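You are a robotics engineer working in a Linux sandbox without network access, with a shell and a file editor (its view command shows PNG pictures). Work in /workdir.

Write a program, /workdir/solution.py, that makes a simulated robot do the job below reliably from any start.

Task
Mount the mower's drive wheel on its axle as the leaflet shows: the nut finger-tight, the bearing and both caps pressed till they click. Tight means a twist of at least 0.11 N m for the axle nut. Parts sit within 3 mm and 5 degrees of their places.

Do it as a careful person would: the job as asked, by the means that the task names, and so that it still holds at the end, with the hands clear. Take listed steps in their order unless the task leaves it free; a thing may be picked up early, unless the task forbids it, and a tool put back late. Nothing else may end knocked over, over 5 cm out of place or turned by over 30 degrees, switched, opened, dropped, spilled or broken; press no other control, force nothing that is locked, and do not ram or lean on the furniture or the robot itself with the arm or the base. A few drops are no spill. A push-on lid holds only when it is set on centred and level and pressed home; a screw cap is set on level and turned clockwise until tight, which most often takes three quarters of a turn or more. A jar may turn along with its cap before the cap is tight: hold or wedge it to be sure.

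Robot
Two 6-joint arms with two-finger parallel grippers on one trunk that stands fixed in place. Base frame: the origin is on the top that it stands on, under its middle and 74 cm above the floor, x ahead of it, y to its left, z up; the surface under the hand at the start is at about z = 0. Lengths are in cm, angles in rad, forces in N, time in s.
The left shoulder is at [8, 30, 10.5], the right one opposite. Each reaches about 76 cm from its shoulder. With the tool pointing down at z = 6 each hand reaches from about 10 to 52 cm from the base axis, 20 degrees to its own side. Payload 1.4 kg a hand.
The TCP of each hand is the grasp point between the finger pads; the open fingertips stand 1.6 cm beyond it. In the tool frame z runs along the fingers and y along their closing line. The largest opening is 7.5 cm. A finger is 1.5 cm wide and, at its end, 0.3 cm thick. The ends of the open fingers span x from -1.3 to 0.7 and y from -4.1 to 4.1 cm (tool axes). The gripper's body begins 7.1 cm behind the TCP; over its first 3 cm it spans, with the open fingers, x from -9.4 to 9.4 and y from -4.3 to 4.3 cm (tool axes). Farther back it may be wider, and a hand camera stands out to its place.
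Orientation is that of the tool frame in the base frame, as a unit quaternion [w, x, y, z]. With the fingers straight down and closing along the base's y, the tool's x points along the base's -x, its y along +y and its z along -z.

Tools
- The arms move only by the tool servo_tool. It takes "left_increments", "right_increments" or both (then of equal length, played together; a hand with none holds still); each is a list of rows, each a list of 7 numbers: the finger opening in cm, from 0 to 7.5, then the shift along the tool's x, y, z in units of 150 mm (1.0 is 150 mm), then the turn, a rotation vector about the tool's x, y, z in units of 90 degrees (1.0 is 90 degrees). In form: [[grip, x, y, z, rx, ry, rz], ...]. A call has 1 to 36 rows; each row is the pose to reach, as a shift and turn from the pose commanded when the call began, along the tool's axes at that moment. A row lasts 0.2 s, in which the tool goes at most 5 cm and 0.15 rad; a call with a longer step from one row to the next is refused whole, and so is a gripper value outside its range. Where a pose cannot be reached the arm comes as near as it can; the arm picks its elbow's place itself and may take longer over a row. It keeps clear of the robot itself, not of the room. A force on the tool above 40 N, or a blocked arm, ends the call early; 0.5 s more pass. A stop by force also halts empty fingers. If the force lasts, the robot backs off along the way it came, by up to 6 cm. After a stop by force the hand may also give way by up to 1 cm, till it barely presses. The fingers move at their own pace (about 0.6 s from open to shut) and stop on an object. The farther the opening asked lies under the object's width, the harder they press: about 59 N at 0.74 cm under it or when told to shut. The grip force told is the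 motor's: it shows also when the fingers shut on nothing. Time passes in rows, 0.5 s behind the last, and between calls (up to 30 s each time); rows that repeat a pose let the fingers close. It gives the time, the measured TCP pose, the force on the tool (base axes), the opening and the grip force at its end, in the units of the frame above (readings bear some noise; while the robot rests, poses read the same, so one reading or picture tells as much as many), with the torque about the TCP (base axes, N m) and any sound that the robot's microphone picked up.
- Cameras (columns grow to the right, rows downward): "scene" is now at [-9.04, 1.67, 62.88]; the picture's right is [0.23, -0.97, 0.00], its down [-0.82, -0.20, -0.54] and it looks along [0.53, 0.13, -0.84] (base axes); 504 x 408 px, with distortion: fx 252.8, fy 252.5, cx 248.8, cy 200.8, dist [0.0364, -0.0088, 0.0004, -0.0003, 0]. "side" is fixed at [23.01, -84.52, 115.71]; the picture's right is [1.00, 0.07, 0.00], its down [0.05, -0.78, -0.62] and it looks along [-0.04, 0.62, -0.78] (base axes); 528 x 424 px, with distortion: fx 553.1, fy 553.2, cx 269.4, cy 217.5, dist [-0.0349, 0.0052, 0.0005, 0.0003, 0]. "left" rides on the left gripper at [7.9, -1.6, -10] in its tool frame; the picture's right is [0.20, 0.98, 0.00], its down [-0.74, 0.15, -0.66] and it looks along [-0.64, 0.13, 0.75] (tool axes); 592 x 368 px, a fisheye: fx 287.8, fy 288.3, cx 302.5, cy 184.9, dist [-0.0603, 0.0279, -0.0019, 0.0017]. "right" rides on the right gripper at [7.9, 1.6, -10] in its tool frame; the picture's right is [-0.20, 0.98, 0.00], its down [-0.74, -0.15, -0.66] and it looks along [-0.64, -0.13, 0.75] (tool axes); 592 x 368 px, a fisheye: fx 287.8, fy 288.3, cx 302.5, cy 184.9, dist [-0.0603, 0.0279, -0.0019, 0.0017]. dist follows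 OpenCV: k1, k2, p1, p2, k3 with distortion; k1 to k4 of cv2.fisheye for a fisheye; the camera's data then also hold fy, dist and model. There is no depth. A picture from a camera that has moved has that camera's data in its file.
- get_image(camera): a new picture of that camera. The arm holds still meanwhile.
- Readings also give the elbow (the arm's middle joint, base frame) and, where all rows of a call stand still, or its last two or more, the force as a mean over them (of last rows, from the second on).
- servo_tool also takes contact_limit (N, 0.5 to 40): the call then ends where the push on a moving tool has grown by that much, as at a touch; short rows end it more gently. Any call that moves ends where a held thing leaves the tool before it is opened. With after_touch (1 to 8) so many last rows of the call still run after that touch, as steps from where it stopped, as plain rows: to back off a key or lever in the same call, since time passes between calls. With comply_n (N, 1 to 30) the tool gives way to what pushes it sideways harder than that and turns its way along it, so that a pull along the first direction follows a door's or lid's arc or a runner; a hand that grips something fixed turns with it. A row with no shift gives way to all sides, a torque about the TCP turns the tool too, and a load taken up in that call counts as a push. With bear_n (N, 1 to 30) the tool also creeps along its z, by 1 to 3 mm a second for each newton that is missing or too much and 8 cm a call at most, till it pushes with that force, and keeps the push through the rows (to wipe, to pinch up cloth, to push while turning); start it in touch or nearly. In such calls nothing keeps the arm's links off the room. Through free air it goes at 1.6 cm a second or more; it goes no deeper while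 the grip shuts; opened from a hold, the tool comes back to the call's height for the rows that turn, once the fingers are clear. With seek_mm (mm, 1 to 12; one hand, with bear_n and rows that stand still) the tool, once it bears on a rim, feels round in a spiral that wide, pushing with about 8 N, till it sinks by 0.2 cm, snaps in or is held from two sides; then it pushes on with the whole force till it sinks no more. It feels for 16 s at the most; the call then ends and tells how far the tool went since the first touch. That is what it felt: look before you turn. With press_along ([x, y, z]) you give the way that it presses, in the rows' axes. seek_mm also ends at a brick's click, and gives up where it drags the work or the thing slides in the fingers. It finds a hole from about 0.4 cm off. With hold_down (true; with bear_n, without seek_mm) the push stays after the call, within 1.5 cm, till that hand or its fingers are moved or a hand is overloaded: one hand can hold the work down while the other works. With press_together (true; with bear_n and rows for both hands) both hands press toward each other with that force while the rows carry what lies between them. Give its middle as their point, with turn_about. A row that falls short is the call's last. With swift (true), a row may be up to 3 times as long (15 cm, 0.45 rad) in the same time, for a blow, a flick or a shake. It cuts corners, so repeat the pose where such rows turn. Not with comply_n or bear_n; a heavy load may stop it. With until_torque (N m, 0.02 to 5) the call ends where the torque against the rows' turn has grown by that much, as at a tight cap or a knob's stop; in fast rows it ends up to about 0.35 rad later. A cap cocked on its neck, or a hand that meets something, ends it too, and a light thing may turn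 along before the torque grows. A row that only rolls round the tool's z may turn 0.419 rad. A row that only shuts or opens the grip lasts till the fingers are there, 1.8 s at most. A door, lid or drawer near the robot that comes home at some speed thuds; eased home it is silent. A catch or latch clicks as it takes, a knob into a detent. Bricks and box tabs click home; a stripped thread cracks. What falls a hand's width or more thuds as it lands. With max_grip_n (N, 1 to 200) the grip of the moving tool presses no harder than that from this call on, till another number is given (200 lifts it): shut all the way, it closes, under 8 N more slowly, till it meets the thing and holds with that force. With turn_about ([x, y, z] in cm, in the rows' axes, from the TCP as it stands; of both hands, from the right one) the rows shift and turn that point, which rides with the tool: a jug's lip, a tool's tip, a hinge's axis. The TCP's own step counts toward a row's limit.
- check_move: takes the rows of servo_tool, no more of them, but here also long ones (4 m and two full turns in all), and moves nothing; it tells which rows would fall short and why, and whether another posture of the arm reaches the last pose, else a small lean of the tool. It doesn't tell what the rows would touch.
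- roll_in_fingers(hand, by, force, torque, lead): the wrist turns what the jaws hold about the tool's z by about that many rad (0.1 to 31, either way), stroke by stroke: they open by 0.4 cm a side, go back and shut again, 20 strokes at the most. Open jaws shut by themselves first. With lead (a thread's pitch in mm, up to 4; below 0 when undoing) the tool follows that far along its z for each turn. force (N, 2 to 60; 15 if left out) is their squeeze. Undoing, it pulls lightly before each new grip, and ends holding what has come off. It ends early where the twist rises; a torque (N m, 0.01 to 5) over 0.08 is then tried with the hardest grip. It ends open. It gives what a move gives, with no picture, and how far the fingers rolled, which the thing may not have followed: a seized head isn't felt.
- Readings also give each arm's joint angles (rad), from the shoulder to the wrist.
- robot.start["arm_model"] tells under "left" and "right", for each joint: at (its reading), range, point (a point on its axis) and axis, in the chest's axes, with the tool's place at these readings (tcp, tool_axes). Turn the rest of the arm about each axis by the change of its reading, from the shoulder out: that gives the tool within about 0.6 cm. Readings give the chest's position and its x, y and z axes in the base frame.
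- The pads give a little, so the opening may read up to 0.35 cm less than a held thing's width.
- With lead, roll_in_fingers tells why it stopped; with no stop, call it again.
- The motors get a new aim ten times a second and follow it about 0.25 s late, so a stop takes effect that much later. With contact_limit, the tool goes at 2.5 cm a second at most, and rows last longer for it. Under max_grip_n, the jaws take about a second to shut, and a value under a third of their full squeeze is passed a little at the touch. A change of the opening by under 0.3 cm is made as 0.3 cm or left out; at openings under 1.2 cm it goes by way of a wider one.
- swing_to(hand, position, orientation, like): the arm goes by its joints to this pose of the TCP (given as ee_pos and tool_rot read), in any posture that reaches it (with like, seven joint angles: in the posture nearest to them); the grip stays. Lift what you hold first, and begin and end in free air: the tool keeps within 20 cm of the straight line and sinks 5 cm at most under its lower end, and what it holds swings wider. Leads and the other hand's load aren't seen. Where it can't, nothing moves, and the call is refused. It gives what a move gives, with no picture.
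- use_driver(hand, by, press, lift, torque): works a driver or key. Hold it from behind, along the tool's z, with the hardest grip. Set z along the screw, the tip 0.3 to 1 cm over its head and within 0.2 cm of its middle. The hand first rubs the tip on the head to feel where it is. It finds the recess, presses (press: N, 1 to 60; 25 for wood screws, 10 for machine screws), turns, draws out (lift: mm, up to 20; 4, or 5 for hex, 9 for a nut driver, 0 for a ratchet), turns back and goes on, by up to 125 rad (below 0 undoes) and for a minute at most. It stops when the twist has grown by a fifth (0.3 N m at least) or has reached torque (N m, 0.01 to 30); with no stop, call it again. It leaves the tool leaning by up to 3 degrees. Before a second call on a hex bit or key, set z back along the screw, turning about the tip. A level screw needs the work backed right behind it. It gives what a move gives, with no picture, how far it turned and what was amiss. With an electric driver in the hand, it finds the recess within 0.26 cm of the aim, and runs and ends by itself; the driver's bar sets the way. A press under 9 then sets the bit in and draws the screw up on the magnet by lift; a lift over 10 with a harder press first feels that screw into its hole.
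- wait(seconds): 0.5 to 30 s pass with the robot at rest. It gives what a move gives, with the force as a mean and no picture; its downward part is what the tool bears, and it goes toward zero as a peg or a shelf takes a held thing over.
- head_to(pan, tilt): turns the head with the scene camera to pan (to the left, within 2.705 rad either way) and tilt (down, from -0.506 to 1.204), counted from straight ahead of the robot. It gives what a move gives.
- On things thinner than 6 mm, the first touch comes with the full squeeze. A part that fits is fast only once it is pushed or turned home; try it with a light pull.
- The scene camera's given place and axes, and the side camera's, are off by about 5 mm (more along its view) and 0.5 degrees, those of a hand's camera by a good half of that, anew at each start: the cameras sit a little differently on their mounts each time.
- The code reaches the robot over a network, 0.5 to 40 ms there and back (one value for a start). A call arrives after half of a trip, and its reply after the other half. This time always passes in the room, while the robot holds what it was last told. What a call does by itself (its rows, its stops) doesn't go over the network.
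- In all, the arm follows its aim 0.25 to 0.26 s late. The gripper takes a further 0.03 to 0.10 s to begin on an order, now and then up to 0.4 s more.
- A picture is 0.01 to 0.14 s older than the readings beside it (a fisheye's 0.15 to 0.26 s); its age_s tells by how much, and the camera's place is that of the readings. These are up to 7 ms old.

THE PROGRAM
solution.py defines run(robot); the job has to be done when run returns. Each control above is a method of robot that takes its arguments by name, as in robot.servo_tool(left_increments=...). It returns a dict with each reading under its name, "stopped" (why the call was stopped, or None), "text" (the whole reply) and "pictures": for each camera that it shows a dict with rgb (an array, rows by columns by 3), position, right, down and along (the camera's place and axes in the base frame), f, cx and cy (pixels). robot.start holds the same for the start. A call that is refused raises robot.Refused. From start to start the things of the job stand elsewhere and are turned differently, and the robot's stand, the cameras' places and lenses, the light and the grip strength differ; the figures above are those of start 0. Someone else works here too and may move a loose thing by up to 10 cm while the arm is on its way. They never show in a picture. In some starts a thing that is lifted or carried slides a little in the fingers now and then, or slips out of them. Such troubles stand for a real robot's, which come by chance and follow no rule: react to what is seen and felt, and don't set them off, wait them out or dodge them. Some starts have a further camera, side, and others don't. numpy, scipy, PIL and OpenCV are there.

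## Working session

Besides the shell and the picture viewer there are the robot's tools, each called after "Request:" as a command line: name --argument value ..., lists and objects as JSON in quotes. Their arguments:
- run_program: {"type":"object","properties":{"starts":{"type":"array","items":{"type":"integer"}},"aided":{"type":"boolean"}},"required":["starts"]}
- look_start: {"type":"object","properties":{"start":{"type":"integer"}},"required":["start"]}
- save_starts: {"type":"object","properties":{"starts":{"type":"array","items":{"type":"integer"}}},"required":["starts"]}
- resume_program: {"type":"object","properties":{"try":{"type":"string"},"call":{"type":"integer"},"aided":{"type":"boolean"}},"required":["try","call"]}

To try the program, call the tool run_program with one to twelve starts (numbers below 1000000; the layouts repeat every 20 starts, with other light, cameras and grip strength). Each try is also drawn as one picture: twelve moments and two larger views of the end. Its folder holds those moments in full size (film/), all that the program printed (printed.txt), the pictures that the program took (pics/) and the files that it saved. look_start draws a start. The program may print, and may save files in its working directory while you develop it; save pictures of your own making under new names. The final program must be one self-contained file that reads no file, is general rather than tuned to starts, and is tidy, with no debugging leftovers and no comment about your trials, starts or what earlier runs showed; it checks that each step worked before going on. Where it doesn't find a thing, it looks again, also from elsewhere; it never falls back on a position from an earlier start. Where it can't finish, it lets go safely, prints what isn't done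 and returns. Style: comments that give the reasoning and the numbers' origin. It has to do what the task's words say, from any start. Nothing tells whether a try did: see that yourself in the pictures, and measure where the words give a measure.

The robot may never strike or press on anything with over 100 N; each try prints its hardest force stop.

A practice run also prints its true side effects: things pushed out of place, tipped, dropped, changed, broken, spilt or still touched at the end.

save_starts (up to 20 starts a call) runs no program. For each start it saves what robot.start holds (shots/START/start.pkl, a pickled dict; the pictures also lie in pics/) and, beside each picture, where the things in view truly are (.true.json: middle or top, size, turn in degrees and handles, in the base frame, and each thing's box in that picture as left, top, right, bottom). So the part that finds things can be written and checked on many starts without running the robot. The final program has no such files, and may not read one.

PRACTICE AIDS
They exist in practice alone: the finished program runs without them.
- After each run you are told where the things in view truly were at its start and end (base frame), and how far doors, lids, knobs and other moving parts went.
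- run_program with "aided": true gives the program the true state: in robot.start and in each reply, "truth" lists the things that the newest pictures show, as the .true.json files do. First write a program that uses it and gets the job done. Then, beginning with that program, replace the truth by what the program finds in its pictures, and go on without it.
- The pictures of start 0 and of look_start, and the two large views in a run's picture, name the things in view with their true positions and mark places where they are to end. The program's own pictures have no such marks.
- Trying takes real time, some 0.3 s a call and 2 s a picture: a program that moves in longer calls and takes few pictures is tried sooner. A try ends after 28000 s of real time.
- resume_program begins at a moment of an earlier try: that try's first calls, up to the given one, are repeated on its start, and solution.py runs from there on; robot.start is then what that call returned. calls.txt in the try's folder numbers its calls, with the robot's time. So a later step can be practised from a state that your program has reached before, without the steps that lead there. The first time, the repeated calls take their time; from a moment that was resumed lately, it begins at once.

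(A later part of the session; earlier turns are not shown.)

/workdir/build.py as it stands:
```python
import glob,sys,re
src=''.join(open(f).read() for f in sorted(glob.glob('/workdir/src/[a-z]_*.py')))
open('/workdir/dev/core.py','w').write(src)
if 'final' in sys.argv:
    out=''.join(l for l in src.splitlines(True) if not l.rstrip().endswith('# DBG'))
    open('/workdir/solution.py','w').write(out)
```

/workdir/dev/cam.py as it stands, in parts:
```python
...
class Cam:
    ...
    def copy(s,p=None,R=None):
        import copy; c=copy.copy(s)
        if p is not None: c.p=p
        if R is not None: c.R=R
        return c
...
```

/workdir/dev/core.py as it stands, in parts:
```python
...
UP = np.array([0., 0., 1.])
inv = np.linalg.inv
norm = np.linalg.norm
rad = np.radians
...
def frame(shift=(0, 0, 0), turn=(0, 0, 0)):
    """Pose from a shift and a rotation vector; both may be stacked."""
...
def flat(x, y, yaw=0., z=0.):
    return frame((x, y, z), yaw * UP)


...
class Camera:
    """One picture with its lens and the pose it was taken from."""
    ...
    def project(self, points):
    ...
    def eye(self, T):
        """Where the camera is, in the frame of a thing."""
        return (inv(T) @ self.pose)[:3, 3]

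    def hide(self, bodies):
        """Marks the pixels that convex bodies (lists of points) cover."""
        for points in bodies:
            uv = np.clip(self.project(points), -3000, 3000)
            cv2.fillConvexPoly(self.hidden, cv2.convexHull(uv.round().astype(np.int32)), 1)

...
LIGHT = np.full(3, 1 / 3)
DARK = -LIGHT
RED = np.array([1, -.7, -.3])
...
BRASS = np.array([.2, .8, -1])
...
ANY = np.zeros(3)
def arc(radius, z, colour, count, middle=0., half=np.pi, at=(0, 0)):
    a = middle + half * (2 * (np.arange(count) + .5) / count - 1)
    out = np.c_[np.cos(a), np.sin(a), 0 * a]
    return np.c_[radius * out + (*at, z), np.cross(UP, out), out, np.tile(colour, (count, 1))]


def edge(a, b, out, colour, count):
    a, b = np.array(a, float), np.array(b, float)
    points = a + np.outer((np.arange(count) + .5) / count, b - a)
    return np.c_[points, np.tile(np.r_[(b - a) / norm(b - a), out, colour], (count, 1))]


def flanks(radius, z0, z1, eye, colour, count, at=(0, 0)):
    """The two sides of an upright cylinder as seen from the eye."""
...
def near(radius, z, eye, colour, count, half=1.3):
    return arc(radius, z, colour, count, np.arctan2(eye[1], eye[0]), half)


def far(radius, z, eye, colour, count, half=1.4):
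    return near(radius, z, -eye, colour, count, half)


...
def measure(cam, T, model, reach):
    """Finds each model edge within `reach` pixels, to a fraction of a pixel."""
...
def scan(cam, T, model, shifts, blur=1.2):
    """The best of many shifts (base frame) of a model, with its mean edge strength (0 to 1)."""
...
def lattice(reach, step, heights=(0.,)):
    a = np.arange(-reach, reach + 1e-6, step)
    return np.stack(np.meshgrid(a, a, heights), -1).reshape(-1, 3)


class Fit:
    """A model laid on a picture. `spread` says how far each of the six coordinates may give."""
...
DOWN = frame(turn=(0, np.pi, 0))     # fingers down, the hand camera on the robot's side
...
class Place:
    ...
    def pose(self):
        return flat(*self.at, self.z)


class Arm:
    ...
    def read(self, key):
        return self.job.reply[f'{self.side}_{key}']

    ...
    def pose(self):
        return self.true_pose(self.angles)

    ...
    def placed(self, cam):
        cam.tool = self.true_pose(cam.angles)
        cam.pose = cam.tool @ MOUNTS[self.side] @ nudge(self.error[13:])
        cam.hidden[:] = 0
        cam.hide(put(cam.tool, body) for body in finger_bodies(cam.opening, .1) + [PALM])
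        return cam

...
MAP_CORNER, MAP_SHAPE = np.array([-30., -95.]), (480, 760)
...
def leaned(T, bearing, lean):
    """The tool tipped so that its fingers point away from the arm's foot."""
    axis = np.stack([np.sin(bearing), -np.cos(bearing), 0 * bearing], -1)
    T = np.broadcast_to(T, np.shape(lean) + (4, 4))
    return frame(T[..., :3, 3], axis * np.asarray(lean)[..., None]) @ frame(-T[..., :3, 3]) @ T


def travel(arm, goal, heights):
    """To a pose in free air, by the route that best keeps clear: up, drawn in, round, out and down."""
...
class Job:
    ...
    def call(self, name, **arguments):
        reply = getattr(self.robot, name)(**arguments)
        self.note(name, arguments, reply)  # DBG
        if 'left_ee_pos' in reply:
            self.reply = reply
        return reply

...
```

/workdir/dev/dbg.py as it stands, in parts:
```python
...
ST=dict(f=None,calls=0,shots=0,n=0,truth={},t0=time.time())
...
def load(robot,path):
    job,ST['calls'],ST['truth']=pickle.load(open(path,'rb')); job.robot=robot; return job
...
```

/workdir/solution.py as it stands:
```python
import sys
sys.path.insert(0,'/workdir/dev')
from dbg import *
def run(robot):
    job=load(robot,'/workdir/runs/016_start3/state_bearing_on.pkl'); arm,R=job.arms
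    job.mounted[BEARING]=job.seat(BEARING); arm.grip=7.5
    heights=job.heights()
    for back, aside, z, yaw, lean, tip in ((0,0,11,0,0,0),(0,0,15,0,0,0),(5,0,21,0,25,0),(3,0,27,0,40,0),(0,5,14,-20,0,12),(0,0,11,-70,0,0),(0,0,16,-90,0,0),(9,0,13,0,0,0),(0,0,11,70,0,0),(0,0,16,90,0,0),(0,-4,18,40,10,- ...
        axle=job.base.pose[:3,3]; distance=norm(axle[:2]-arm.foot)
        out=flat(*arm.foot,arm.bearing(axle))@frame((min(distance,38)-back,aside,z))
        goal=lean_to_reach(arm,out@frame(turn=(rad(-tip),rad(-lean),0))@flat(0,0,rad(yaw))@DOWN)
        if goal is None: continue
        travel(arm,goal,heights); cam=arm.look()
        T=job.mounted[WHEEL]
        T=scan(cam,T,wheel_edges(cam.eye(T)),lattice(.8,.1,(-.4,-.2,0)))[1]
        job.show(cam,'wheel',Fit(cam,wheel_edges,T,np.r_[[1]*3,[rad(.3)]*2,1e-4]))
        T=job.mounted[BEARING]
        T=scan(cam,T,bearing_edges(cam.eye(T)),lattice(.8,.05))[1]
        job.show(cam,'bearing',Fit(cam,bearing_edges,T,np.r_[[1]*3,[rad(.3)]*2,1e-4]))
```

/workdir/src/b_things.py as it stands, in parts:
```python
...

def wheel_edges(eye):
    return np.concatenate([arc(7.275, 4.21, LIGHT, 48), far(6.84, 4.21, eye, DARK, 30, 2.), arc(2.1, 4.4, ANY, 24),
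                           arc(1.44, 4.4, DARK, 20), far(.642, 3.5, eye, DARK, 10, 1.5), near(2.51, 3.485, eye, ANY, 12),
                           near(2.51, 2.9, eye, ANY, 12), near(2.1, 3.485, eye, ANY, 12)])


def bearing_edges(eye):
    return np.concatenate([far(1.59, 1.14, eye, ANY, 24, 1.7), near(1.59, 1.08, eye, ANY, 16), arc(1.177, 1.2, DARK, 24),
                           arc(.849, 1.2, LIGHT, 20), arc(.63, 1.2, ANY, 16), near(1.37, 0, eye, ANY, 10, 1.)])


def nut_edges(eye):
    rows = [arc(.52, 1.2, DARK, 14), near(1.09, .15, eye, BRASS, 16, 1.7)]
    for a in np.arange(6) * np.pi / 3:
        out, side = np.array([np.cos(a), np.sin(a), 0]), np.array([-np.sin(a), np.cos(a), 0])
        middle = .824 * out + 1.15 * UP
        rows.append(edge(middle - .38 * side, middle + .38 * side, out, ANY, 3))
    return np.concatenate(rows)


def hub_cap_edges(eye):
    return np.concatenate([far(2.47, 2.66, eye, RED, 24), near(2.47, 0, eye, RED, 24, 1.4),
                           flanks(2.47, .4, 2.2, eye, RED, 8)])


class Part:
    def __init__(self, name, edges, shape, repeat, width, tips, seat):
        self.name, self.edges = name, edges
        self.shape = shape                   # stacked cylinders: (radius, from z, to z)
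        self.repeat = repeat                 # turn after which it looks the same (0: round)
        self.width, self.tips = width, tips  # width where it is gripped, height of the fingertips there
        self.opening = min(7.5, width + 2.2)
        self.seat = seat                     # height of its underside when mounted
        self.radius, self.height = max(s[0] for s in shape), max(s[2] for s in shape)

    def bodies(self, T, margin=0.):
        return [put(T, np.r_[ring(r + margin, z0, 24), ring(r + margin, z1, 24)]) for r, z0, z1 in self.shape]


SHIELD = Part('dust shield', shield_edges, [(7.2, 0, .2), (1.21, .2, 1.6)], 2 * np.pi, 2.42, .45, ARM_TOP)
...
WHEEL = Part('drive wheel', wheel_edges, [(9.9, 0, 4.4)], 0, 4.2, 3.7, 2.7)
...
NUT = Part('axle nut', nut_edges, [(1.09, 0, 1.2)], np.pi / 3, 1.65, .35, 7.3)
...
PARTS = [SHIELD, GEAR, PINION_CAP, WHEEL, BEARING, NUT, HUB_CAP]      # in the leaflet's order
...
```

View /tmp/b.png

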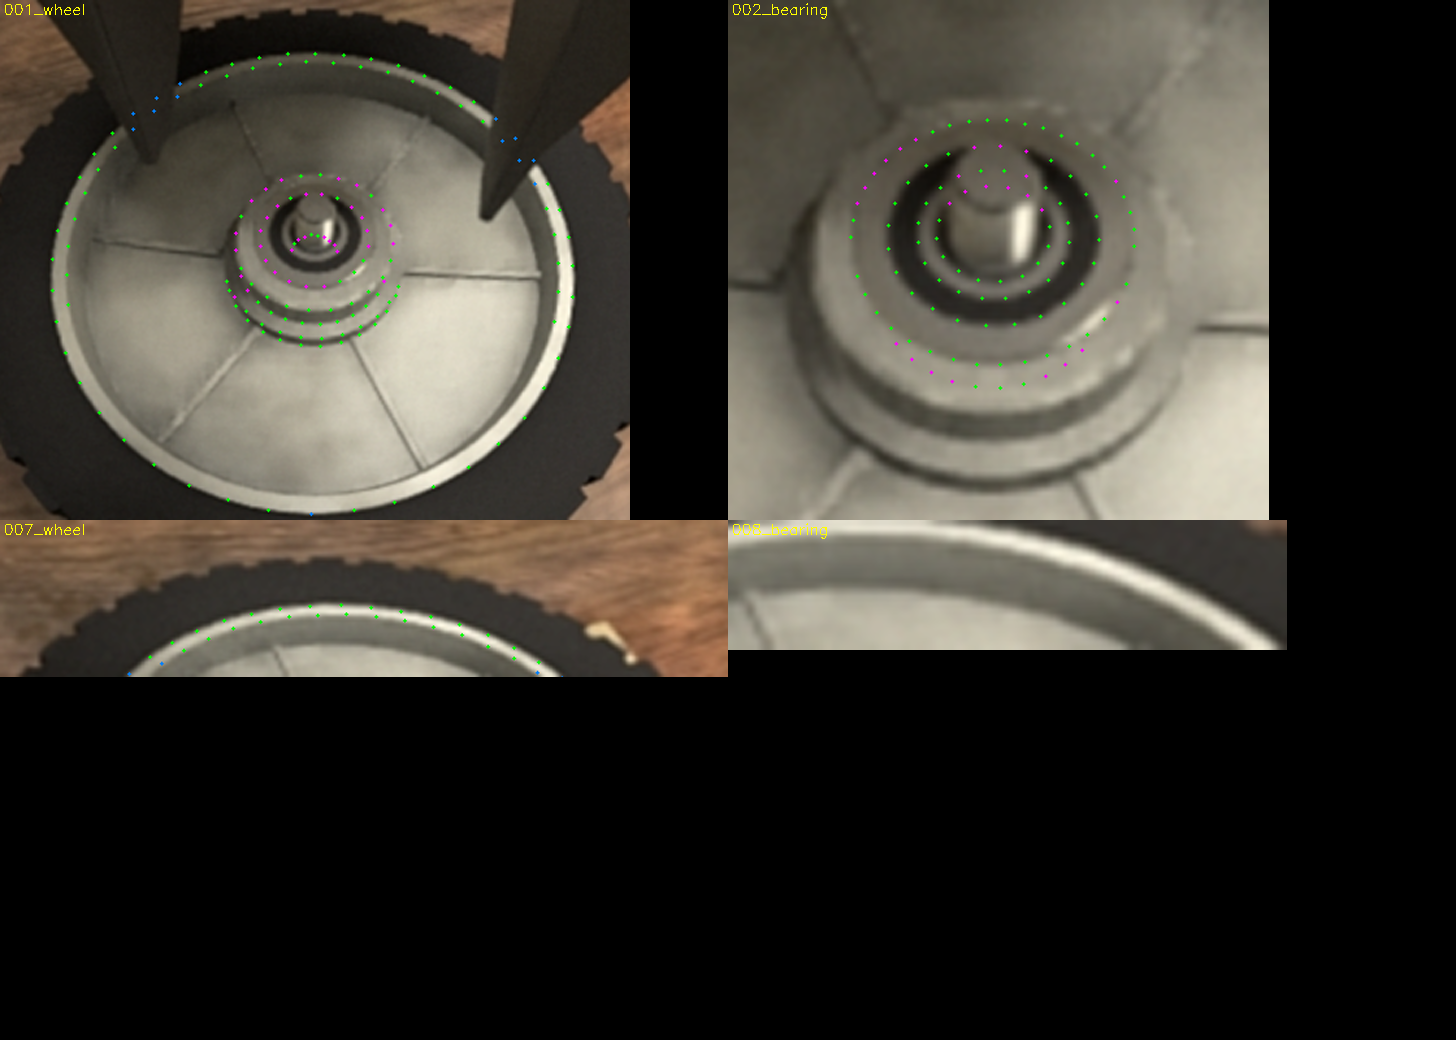

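```bash
cd /workdir && cat > dev/geo_w2.py <<'EOF'
import sys,pickle,glob
sys.path.insert(0,'/workdir/dev')
from dbg import *
def loadcam(run,n):
    d=pickle.load(open(f'{run}/cams/{n:03d}.pkl','rb')); c=Camera.__new__(Camera); c.__dict__.update(d); c.rgb=c.rgb.astype(np.float32); c.hidden=np.zeros(c.rgb.shape[:2],np.uint8); return c
if __name__=='__main__':
    run='/workdir/runs/023_start3'; V=[]
    for k in range(1,24,2):
        n,tag,P,hid,sh=pickle.load(open(f'{run}/fits/{k:03d}.pkl','rb'))
        if n==4: continue
        c=loadcam(run,n); c.pose=inv(P); c.hidden=hid.astype(np.uint8); V.append(c)
    C={'seal out':(lambda r,z,e:near(r,z,e,DARK,24,2.),1.177,5.0),'seal in':(lambda r,z,e:near(r,z,e,LIGHT,24,2.),.849,5.0),
       'hubtop near':(lambda r,z,e:near(r,z,e,LIGHT,24,1.4),2.1,4.45),'hubtop far':(lambda r,z,e:far(r,z,e,ANY,24,1.4),2.0,4.55),
       'hub base':(lambda r,z,e:near(r,z,e,DARK,24,1.3),2.1,3.55),'step':(lambda r,z,e:near(r,z,e,LIGHT,24,1.3),2.51,3.485),'step foot':(lambda r,z,e:near(r,z,e,DARK,24,1.3),2.51,2.9),
       'rim in':(lambda r,z,e:far(r,z,e,DARK,30,2.),6.84,4.21),'rim out':(lambda r,z,e:arc(r,z,LIGHT,48),7.275,4.21),'axle':(lambda r,z,e:arc(r,z,ANY,16),.4,6.15)}
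    for name,(f,r,z) in C.items():
        x=np.array([r,z])
        for reach in (3,2,1.5):
            M=[measure(c,np.eye(4),f(*x,c.pose[:3,3]),reach) for c in V]
            res=lambda x:np.concatenate([(((c.project(f(*x,c.pose[:3,3])[:,:3])-m[0])*m[1]).sum(1))[m[3]] for c,m in zip(V,M)])
            s=least_squares(res,x,loss='soft_l1',f_scale=.3); x=s.x
        print(name,x.round(3),'n',len(s.fun),'of',sum(m[2].sum() for m in M),'med',np.median(np.abs(s.fun)).round(2))
EOF
python3 dev/geo_w2.py
```

```text
seal out [1.194 4.746] n 264 of 264 med 0.1
seal in [0.86 4.73] n 264 of 264 med 0.11
hubtop near [2.098 4.379] n 257 of 264 med 0.19
hubtop far [2.083 4.423] n 248 of 264 med 0.41
hub base [2.108 3.512] n 239 of 264 med 0.09
step [2.491 3.429] n 228 of 264 med 0.14
step foot [2.538 2.981] n 260 of 264 med 0.13
rim in [6.848 4.193] n 281 of 286 med 0.09
rim out [7.272 4.223] n 451 of 451 med 0.07
axle [0.415 5.95 ] n 169 of 176 med 0.54
```

```bash
cd /workdir && python3 - <<'EOF'
p='src/b_things.py'; s=open(p).read()
a=s.index('def wheel_edges'); b=s.index('def bearing_edges')
s=s[:a]+'''def wheel_edges(eye):
    return np.concatenate([arc(7.272, 4.1, LIGHT, 48), far(6.848, 4.07, eye, DARK, 30, 2.), arc(2.095, 4.27, ANY, 24),
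                           arc(1.44, 4.28, DARK, 20), far(.642, 3.38, eye, DARK, 10, 1.5), near(2.49, 3.31, eye, ANY, 12),
                           near(2.54, 2.86, eye, ANY, 12), near(2.108, 3.39, eye, ANY, 12)])


'''+s[b:]
open(p,'w').write(s)
EOF
python3 build.py; cat > dev/geo_s.py <<'EOF'
from geo_w2 import *
import collections
out=collections.defaultdict(list)
for run in sorted(glob.glob('/workdir/runs/0[12]*_start3')):
    for f in sorted(glob.glob(run+'/cams/*.pkl')):
        c=loadcam(run,int(f[-7:-4]))
        if c.side!='left' or not hasattr(c,'error'): continue
        st=glob.glob(run+'/state_*.pkl') or glob.glob('/workdir/runs/016_start3/state_*.pkl')
        job=pickle.load(open(st[0],'rb'))[0]; L=job.arms[0]; L.error=c.error; L.placed(c)
        if norm(c.tool[:2,3]-(33,16))>8: continue
        t=c.truth
        def tp(p): 
            x=t[p.name]; return flat(*x['centre'][:2],rad(x['yaw']+{SHIELD:90,NUT:30}.get(p,0)),x['centre'][2]-p.height/2)
        on=[p for p in PARTS if p.name in t and norm(tp(p)[:2,3]-(33,16))<5]
        G=flat(.35,-.03)
        base=c.hidden.copy()
        if WHEEL in on and tp(WHEEL)[2,3]<3: T,E=flat(31.5,16,0,2.7),wheel_edges; todo=[p for p in on if PARTS.index(p)>3][-1:]
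        elif WHEEL not in on: T,E=flat(31.5,16,rad(.6)),base_edges; todo=on[-1:]
        else: continue
        for p in on:
            if p is not WHEEL and (E is base_edges or PARTS.index(p)>3): c.hide(p.bodies(G@tp(p),.2))
        ref=Fit(c,E,G@T,np.r_[[.5]*3,rad([.3,.3,.5])],(8,6,4,3,2,1.5))
        if ref.share<.7 or ref.agree.sum()<40: continue
        c.pose=T@inv(ref.pose)@c.pose; c.hidden=base
        for p in todo:
            if t[p.name]['tilt']>1: continue
            T0=scan(c,tp(p),p.edges(c.eye(tp(p))),lattice(.4,.05))[1]
            if p.repeat: T0=max([scan(c,T0@flat(0,0,a),p.edges(c.eye(T0@flat(0,0,a))),lattice(.1,.05)) for a in np.arange(0,p.repeat,rad(3))],key=lambda t:t[0])[1]
            fit=Fit(c,p.edges,T0,np.r_[[1]*3,rad([.3,.3,3])])
            if fit.share>.6: out[p.name].append(np.r_[fit.pose[:3,3]-tp(p)[:3,3],c.pose[2,3]-fit.pose[2,3],fit.share,float(c.load==p.name),int(run[-10:-7])])
for k,v in out.items():
    v=np.array(v); print(k,len(v),'median',np.median(v,0)[:5].round(2),'dz',v[:,2].round(2))
EOF
cd dev && python3 geo_s.py
```

```text
dust shield 2 median [ 0.03 -0.08 -0.03 18.07  0.75] dz [-0.01 -0.04]
pinion gear 5 median [-0.06  0.08  0.07 10.76  0.98] dz [ 0.07  0.05  0.1   0.13 -0.08]
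pinion cap 3 median [ 0.28  0.04 -0.39 11.45  0.73] dz [-0.26 -0.68 -0.39]
wheel bearing 18 median [-0.11  0.05  0.26 15.32  0.81] dz [0.25 0.17 0.26 0.2  0.28 0.31 0.21 0.32 0.28 0.44 0.45 0.37 0.21 0.16 0.24 0.36 0.21 0.27]
axle nut 18 median [-0.07  0.16  0.38 11.66  0.93] dz [0.45 0.4  0.47 0.37 0.52 0.57 0.54 0.48 0.52 0.4  0.29 0.32 0.34 0.29 0.26 0.29 0.27 0.33]
hub cap 8 median [-0.04  0.03  0.13 13.04  0.95] dz [0.24 0.28 0.19 0.14 0.13 0.11 0.11 0.1 ]
```

```bash
cd /workdir && python3 - <<'EOF'
p='src/b_things.py'; s=open(p).read()
a=s.index('def bearing_edges'); b=s.index('class Part')
s=s[:a]+'''def bearing_edges(eye):
    return np.concatenate([far(1.61, 1.14, eye, ANY, 24, 1.7), near(1.61, 1.08, eye, ANY, 16), arc(1.194, 1.2, DARK, 24),
                           arc(.86, 1.2, LIGHT, 20), arc(.64, 1.2, ANY, 16), near(1.39, 0, eye, ANY, 10, 1.)])


def nut_edges(eye):
    rows = [arc(.535, 1.2, DARK, 14), near(1.12, .15, eye, BRASS, 16, 1.7)]
    for a in np.arange(6) * np.pi / 3:
        out, side = np.array([np.cos(a), np.sin(a), 0]), np.array([-np.sin(a), np.cos(a), 0])
        middle = .848 * out + 1.15 * UP
        rows.append(edge(middle - .39 * side, middle + .39 * side, out, ANY, 3))
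    return np.concatenate(rows)


def hub_cap_edges(eye):
    return np.concatenate([far(2.495, 2.66, eye, RED, 24), near(2.495, 0, eye, RED, 24, 1.4),
                           flanks(2.495, .4, 2.2, eye, RED, 8)])


'''+s[b:]
open(p,'w').write(s)
EOF
python3 build.py && cat > solution.py <<'EOF'
import sys
sys.path.insert(0,'/workdir/dev')
from dbg import *
def run(robot):
    ST['limit']=200
    job=Job(robot); H=np.zeros(MAP_SHAPE,np.float32); H[:]=7; out=[]
    def keep(name,r): out.append((name,r['pictures'][name],r.get('truth'),{k:v for k,v in job.reply.items() if k not in('pictures','truth','text')}))
    for arm in job.arms:
        travel(arm,flat(*arm.foot,np.sign(arm.foot[1])*rad(75))@frame((20,0,15))@DOWN,H)
    for pan in (-.8,0,.8):
        job.call('head_to',pan=pan,tilt=.95); keep('scene',job.call('get_image',camera='scene'))
    for arm in job.arms: keep(arm.side,job.call('get_image',camera=arm.side))
    for arm in job.arms:
        for b in (25,-25):
            travel(arm,leaned(flat(*arm.foot,np.sign(arm.foot[1])*rad(b))@frame((24,0,19))@DOWN,np.array(np.sign(arm.foot[1])*rad(b)),rad(20)),H)
            keep(arm.side,job.call('get_image',camera=arm.side))
        if arm.side=='left': travel(arm,flat(*arm.foot,np.sign(arm.foot[1])*rad(75))@frame((20,0,15))@DOWN,H)
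    pickle.dump((out,robot.start),open('survey.pkl','wb'))
EOF
```

```text
(no output)
```

Request:
run_program --starts '[0]' --aided true

```text
start 0: the program ran to its end; ended at 34 s after 19 calls; force stops 0; side effects: none; picture: runs/024_start0/film.png
truly, at the start (base frame, cm): dust shield middle [43.4, -21.3, 0.8], turned -85.0 degrees; pinion gear middle [36.3, 16.4, 0.7], turned 13.0 degrees; drive wheel middle [29.0, 44.9, 2.2], turned -28.0 degrees; pinion cap middle [28.9, -14.9, 0.5], turned 43.0 degrees; wheel bearing middle [42.4, 3.8, 0.6], turned 32.0 degrees; axle nut middle [30.4, -35.9, 0.6], turned 153.0 degrees; hub cap middle [11.6, -3.9, 1.5], turned 25.0 degrees; wheel leaflet middle [57.9, 20.5, 13.3], turned -84.0 degrees; carburetor middle [35.7, -49.5, 2.6], turned -102.0 degrees; hank of rope middle [64.0, -33.0, 4.4], turned -84.0 degrees; insulator block middle [25.7, -49.3, 0.7], turned -82.0 degrees; spacer plate middle [38.5, -60.0, 1.6], turned -90.0 degrees; carburetor gasket middle [32.0, -60.0, 1.5], turned -90.0 degrees; gasket stand middle [32.0, -60.0, 0.7], turned -90.0 degrees; port gasket middle [25.5, -60.0, 1.5], turned -90.0 degrees; paint can middle [61.0, 64.0, 7.9], turned -70.0 degrees
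truly, at the end (base frame, cm): dust shield middle [43.4, -21.3, 0.8], turned -85.0 degrees; pinion gear middle [36.3, 16.4, 0.7], turned 13.0 degrees; drive wheel middle [29.0, 44.9, 2.2], turned -28.0 degrees; pinion cap middle [28.9, -14.9, 0.5], turned 43.0 degrees; wheel bearing middle [42.4, 3.8, 0.6], turned 32.0 degrees; axle nut middle [30.4, -35.9, 0.6], turned 153.0 degrees; hub cap middle [11.6, -3.9, 1.5], turned 25.0 degrees; carburetor middle [35.7, -49.5, 2.6], turned -102.0 degrees; insulator block middle [25.7, -49.3, 0.7], turned -82.0 degrees; hank of rope middle [64.0, -33.0, 4.4], turned -84.0 degrees; port gasket middle [25.5, -60.0, 1.5], turned -90.0 degrees; carburetor gasket middle [32.0, -60.0, 1.5], turned -90.0 degrees; gasket stand middle [32.0, -60.0, 0.7], turned -90.0 degrees; spacer plate middle [38.5, -60.0, 1.6], turned -90.0 degrees
```

```bash
cd /workdir; d=$(ls -d runs/* | tail -1); cat $d/log.txt | cut -c1-170 | tail; python3 dev/mont.py -o /tmp/b.png -c 3 -s .9 $(ls $d/pics/*.png | tail -9)
```

```text
[0 0s]   travel left 44 [[11.2, 49.3, 15.0]]
[1 4s]   travel right 45 [[39.8, -29.6, 12.0], [11.2, -49.3, 15.0], [11.2, -49.3, 15.0]]
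[3 9s]    call head_to {'pan': -0.8, 'tilt': 0.95} stopped: None {}
[5 11s]    call head_to {'pan': 0, 'tilt': 0.95} stopped: None {}
[7 12s]    call head_to {'pan': 0.8, 'tilt': 0.95} stopped: None {}
[10 14s]   travel left 24 [[11.2, 49.3, 15.0], [27.8, 40.1, 19.0], [27.8, 40.1, 19.0]]
[12 18s]   travel left 24 [[27.8, 40.1, 19.0], [27.8, 19.9, 19.0], [27.8, 19.9, 19.0]]
[14 21s]   travel left 46 [[27.8, 19.9, 19.0], [11.2, 49.3, 15.0], [11.2, 49.3, 15.0]]
[15 26s]   travel right 24 [[11.2, -49.3, 15.0], [27.8, -40.1, 19.0], [27.8, -40.1, 19.0]]
[17 30s]   travel right 24 [[27.8, -40.1, 19.0], [27.8, -19.9, 19.0], [27.8, -19.9, 19.0]]
```

View /tmp/b.png

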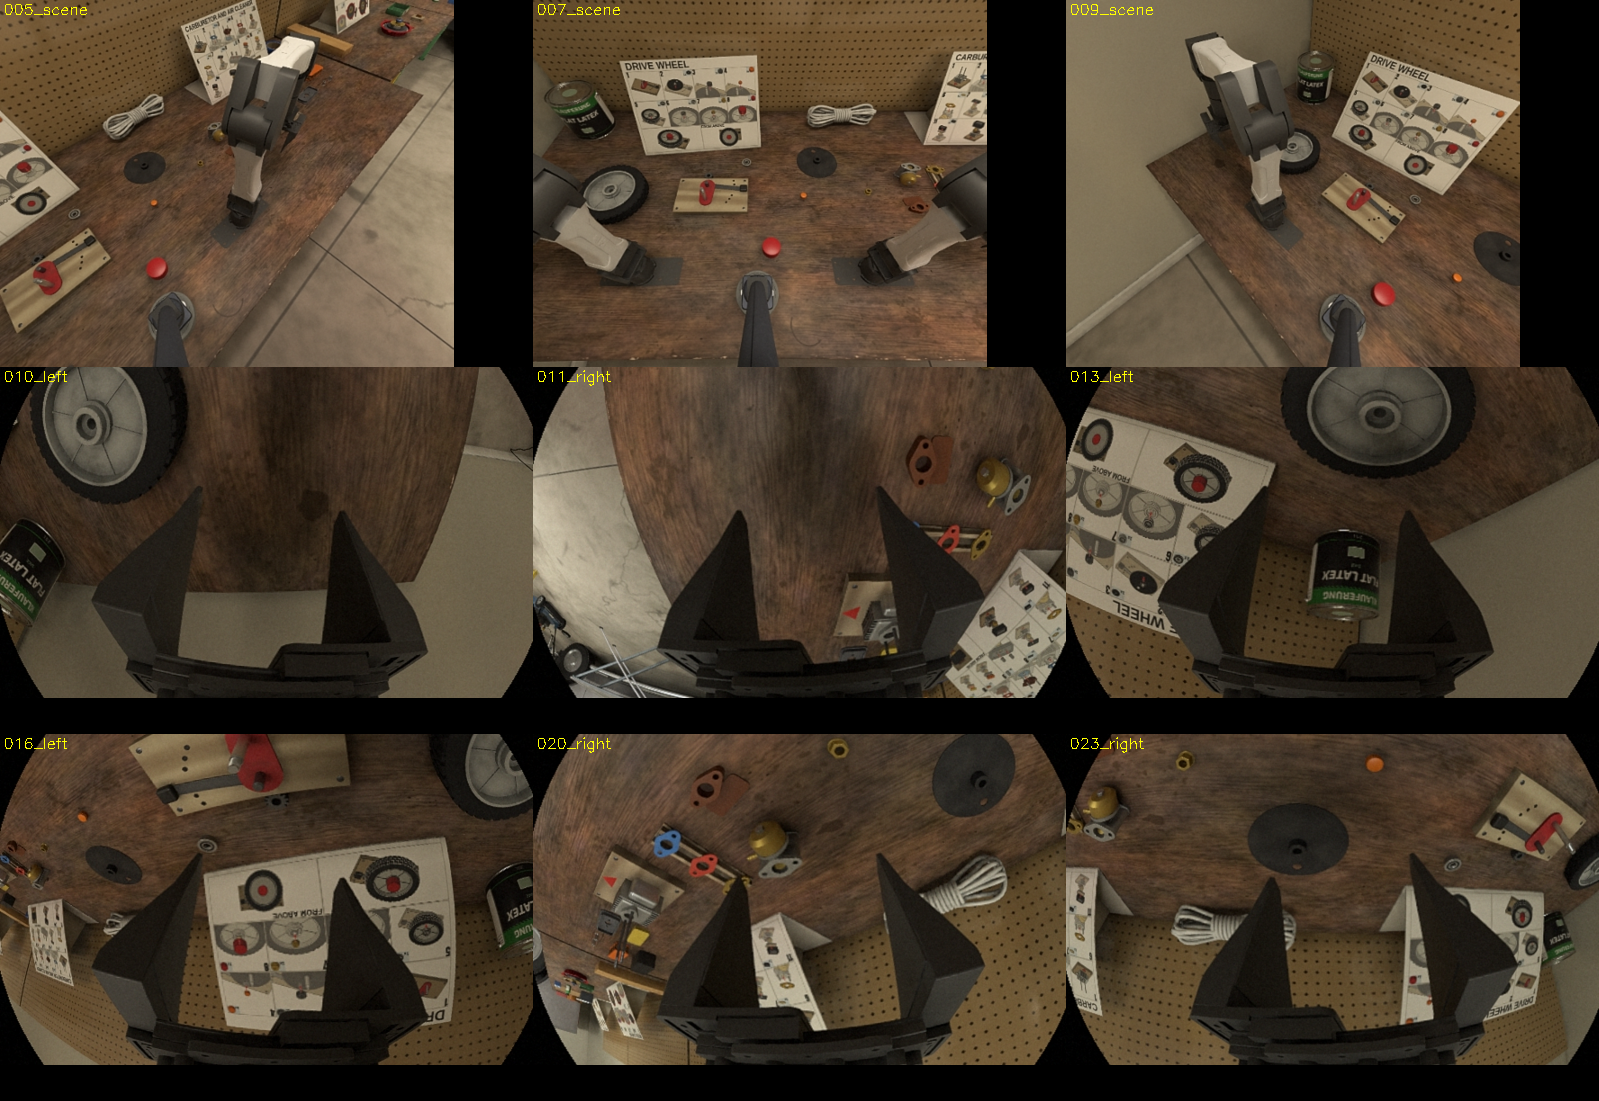

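```bash
cd /workdir && sed -i "s/frame((24,0,19))/frame((19,0,18))/; s/,rad(20)),H)/,np.array(0.)),H)/" solution.py && grep -n "19,0,18" solution.py
```

```text
15:            travel(arm,leaned(flat(*arm.foot,np.sign(arm.foot[1])*rad(b))@frame((19,0,18))@DOWN,np.array(np.sign(arm.foot[1])*rad(b)),np.array(0.)),H)
```

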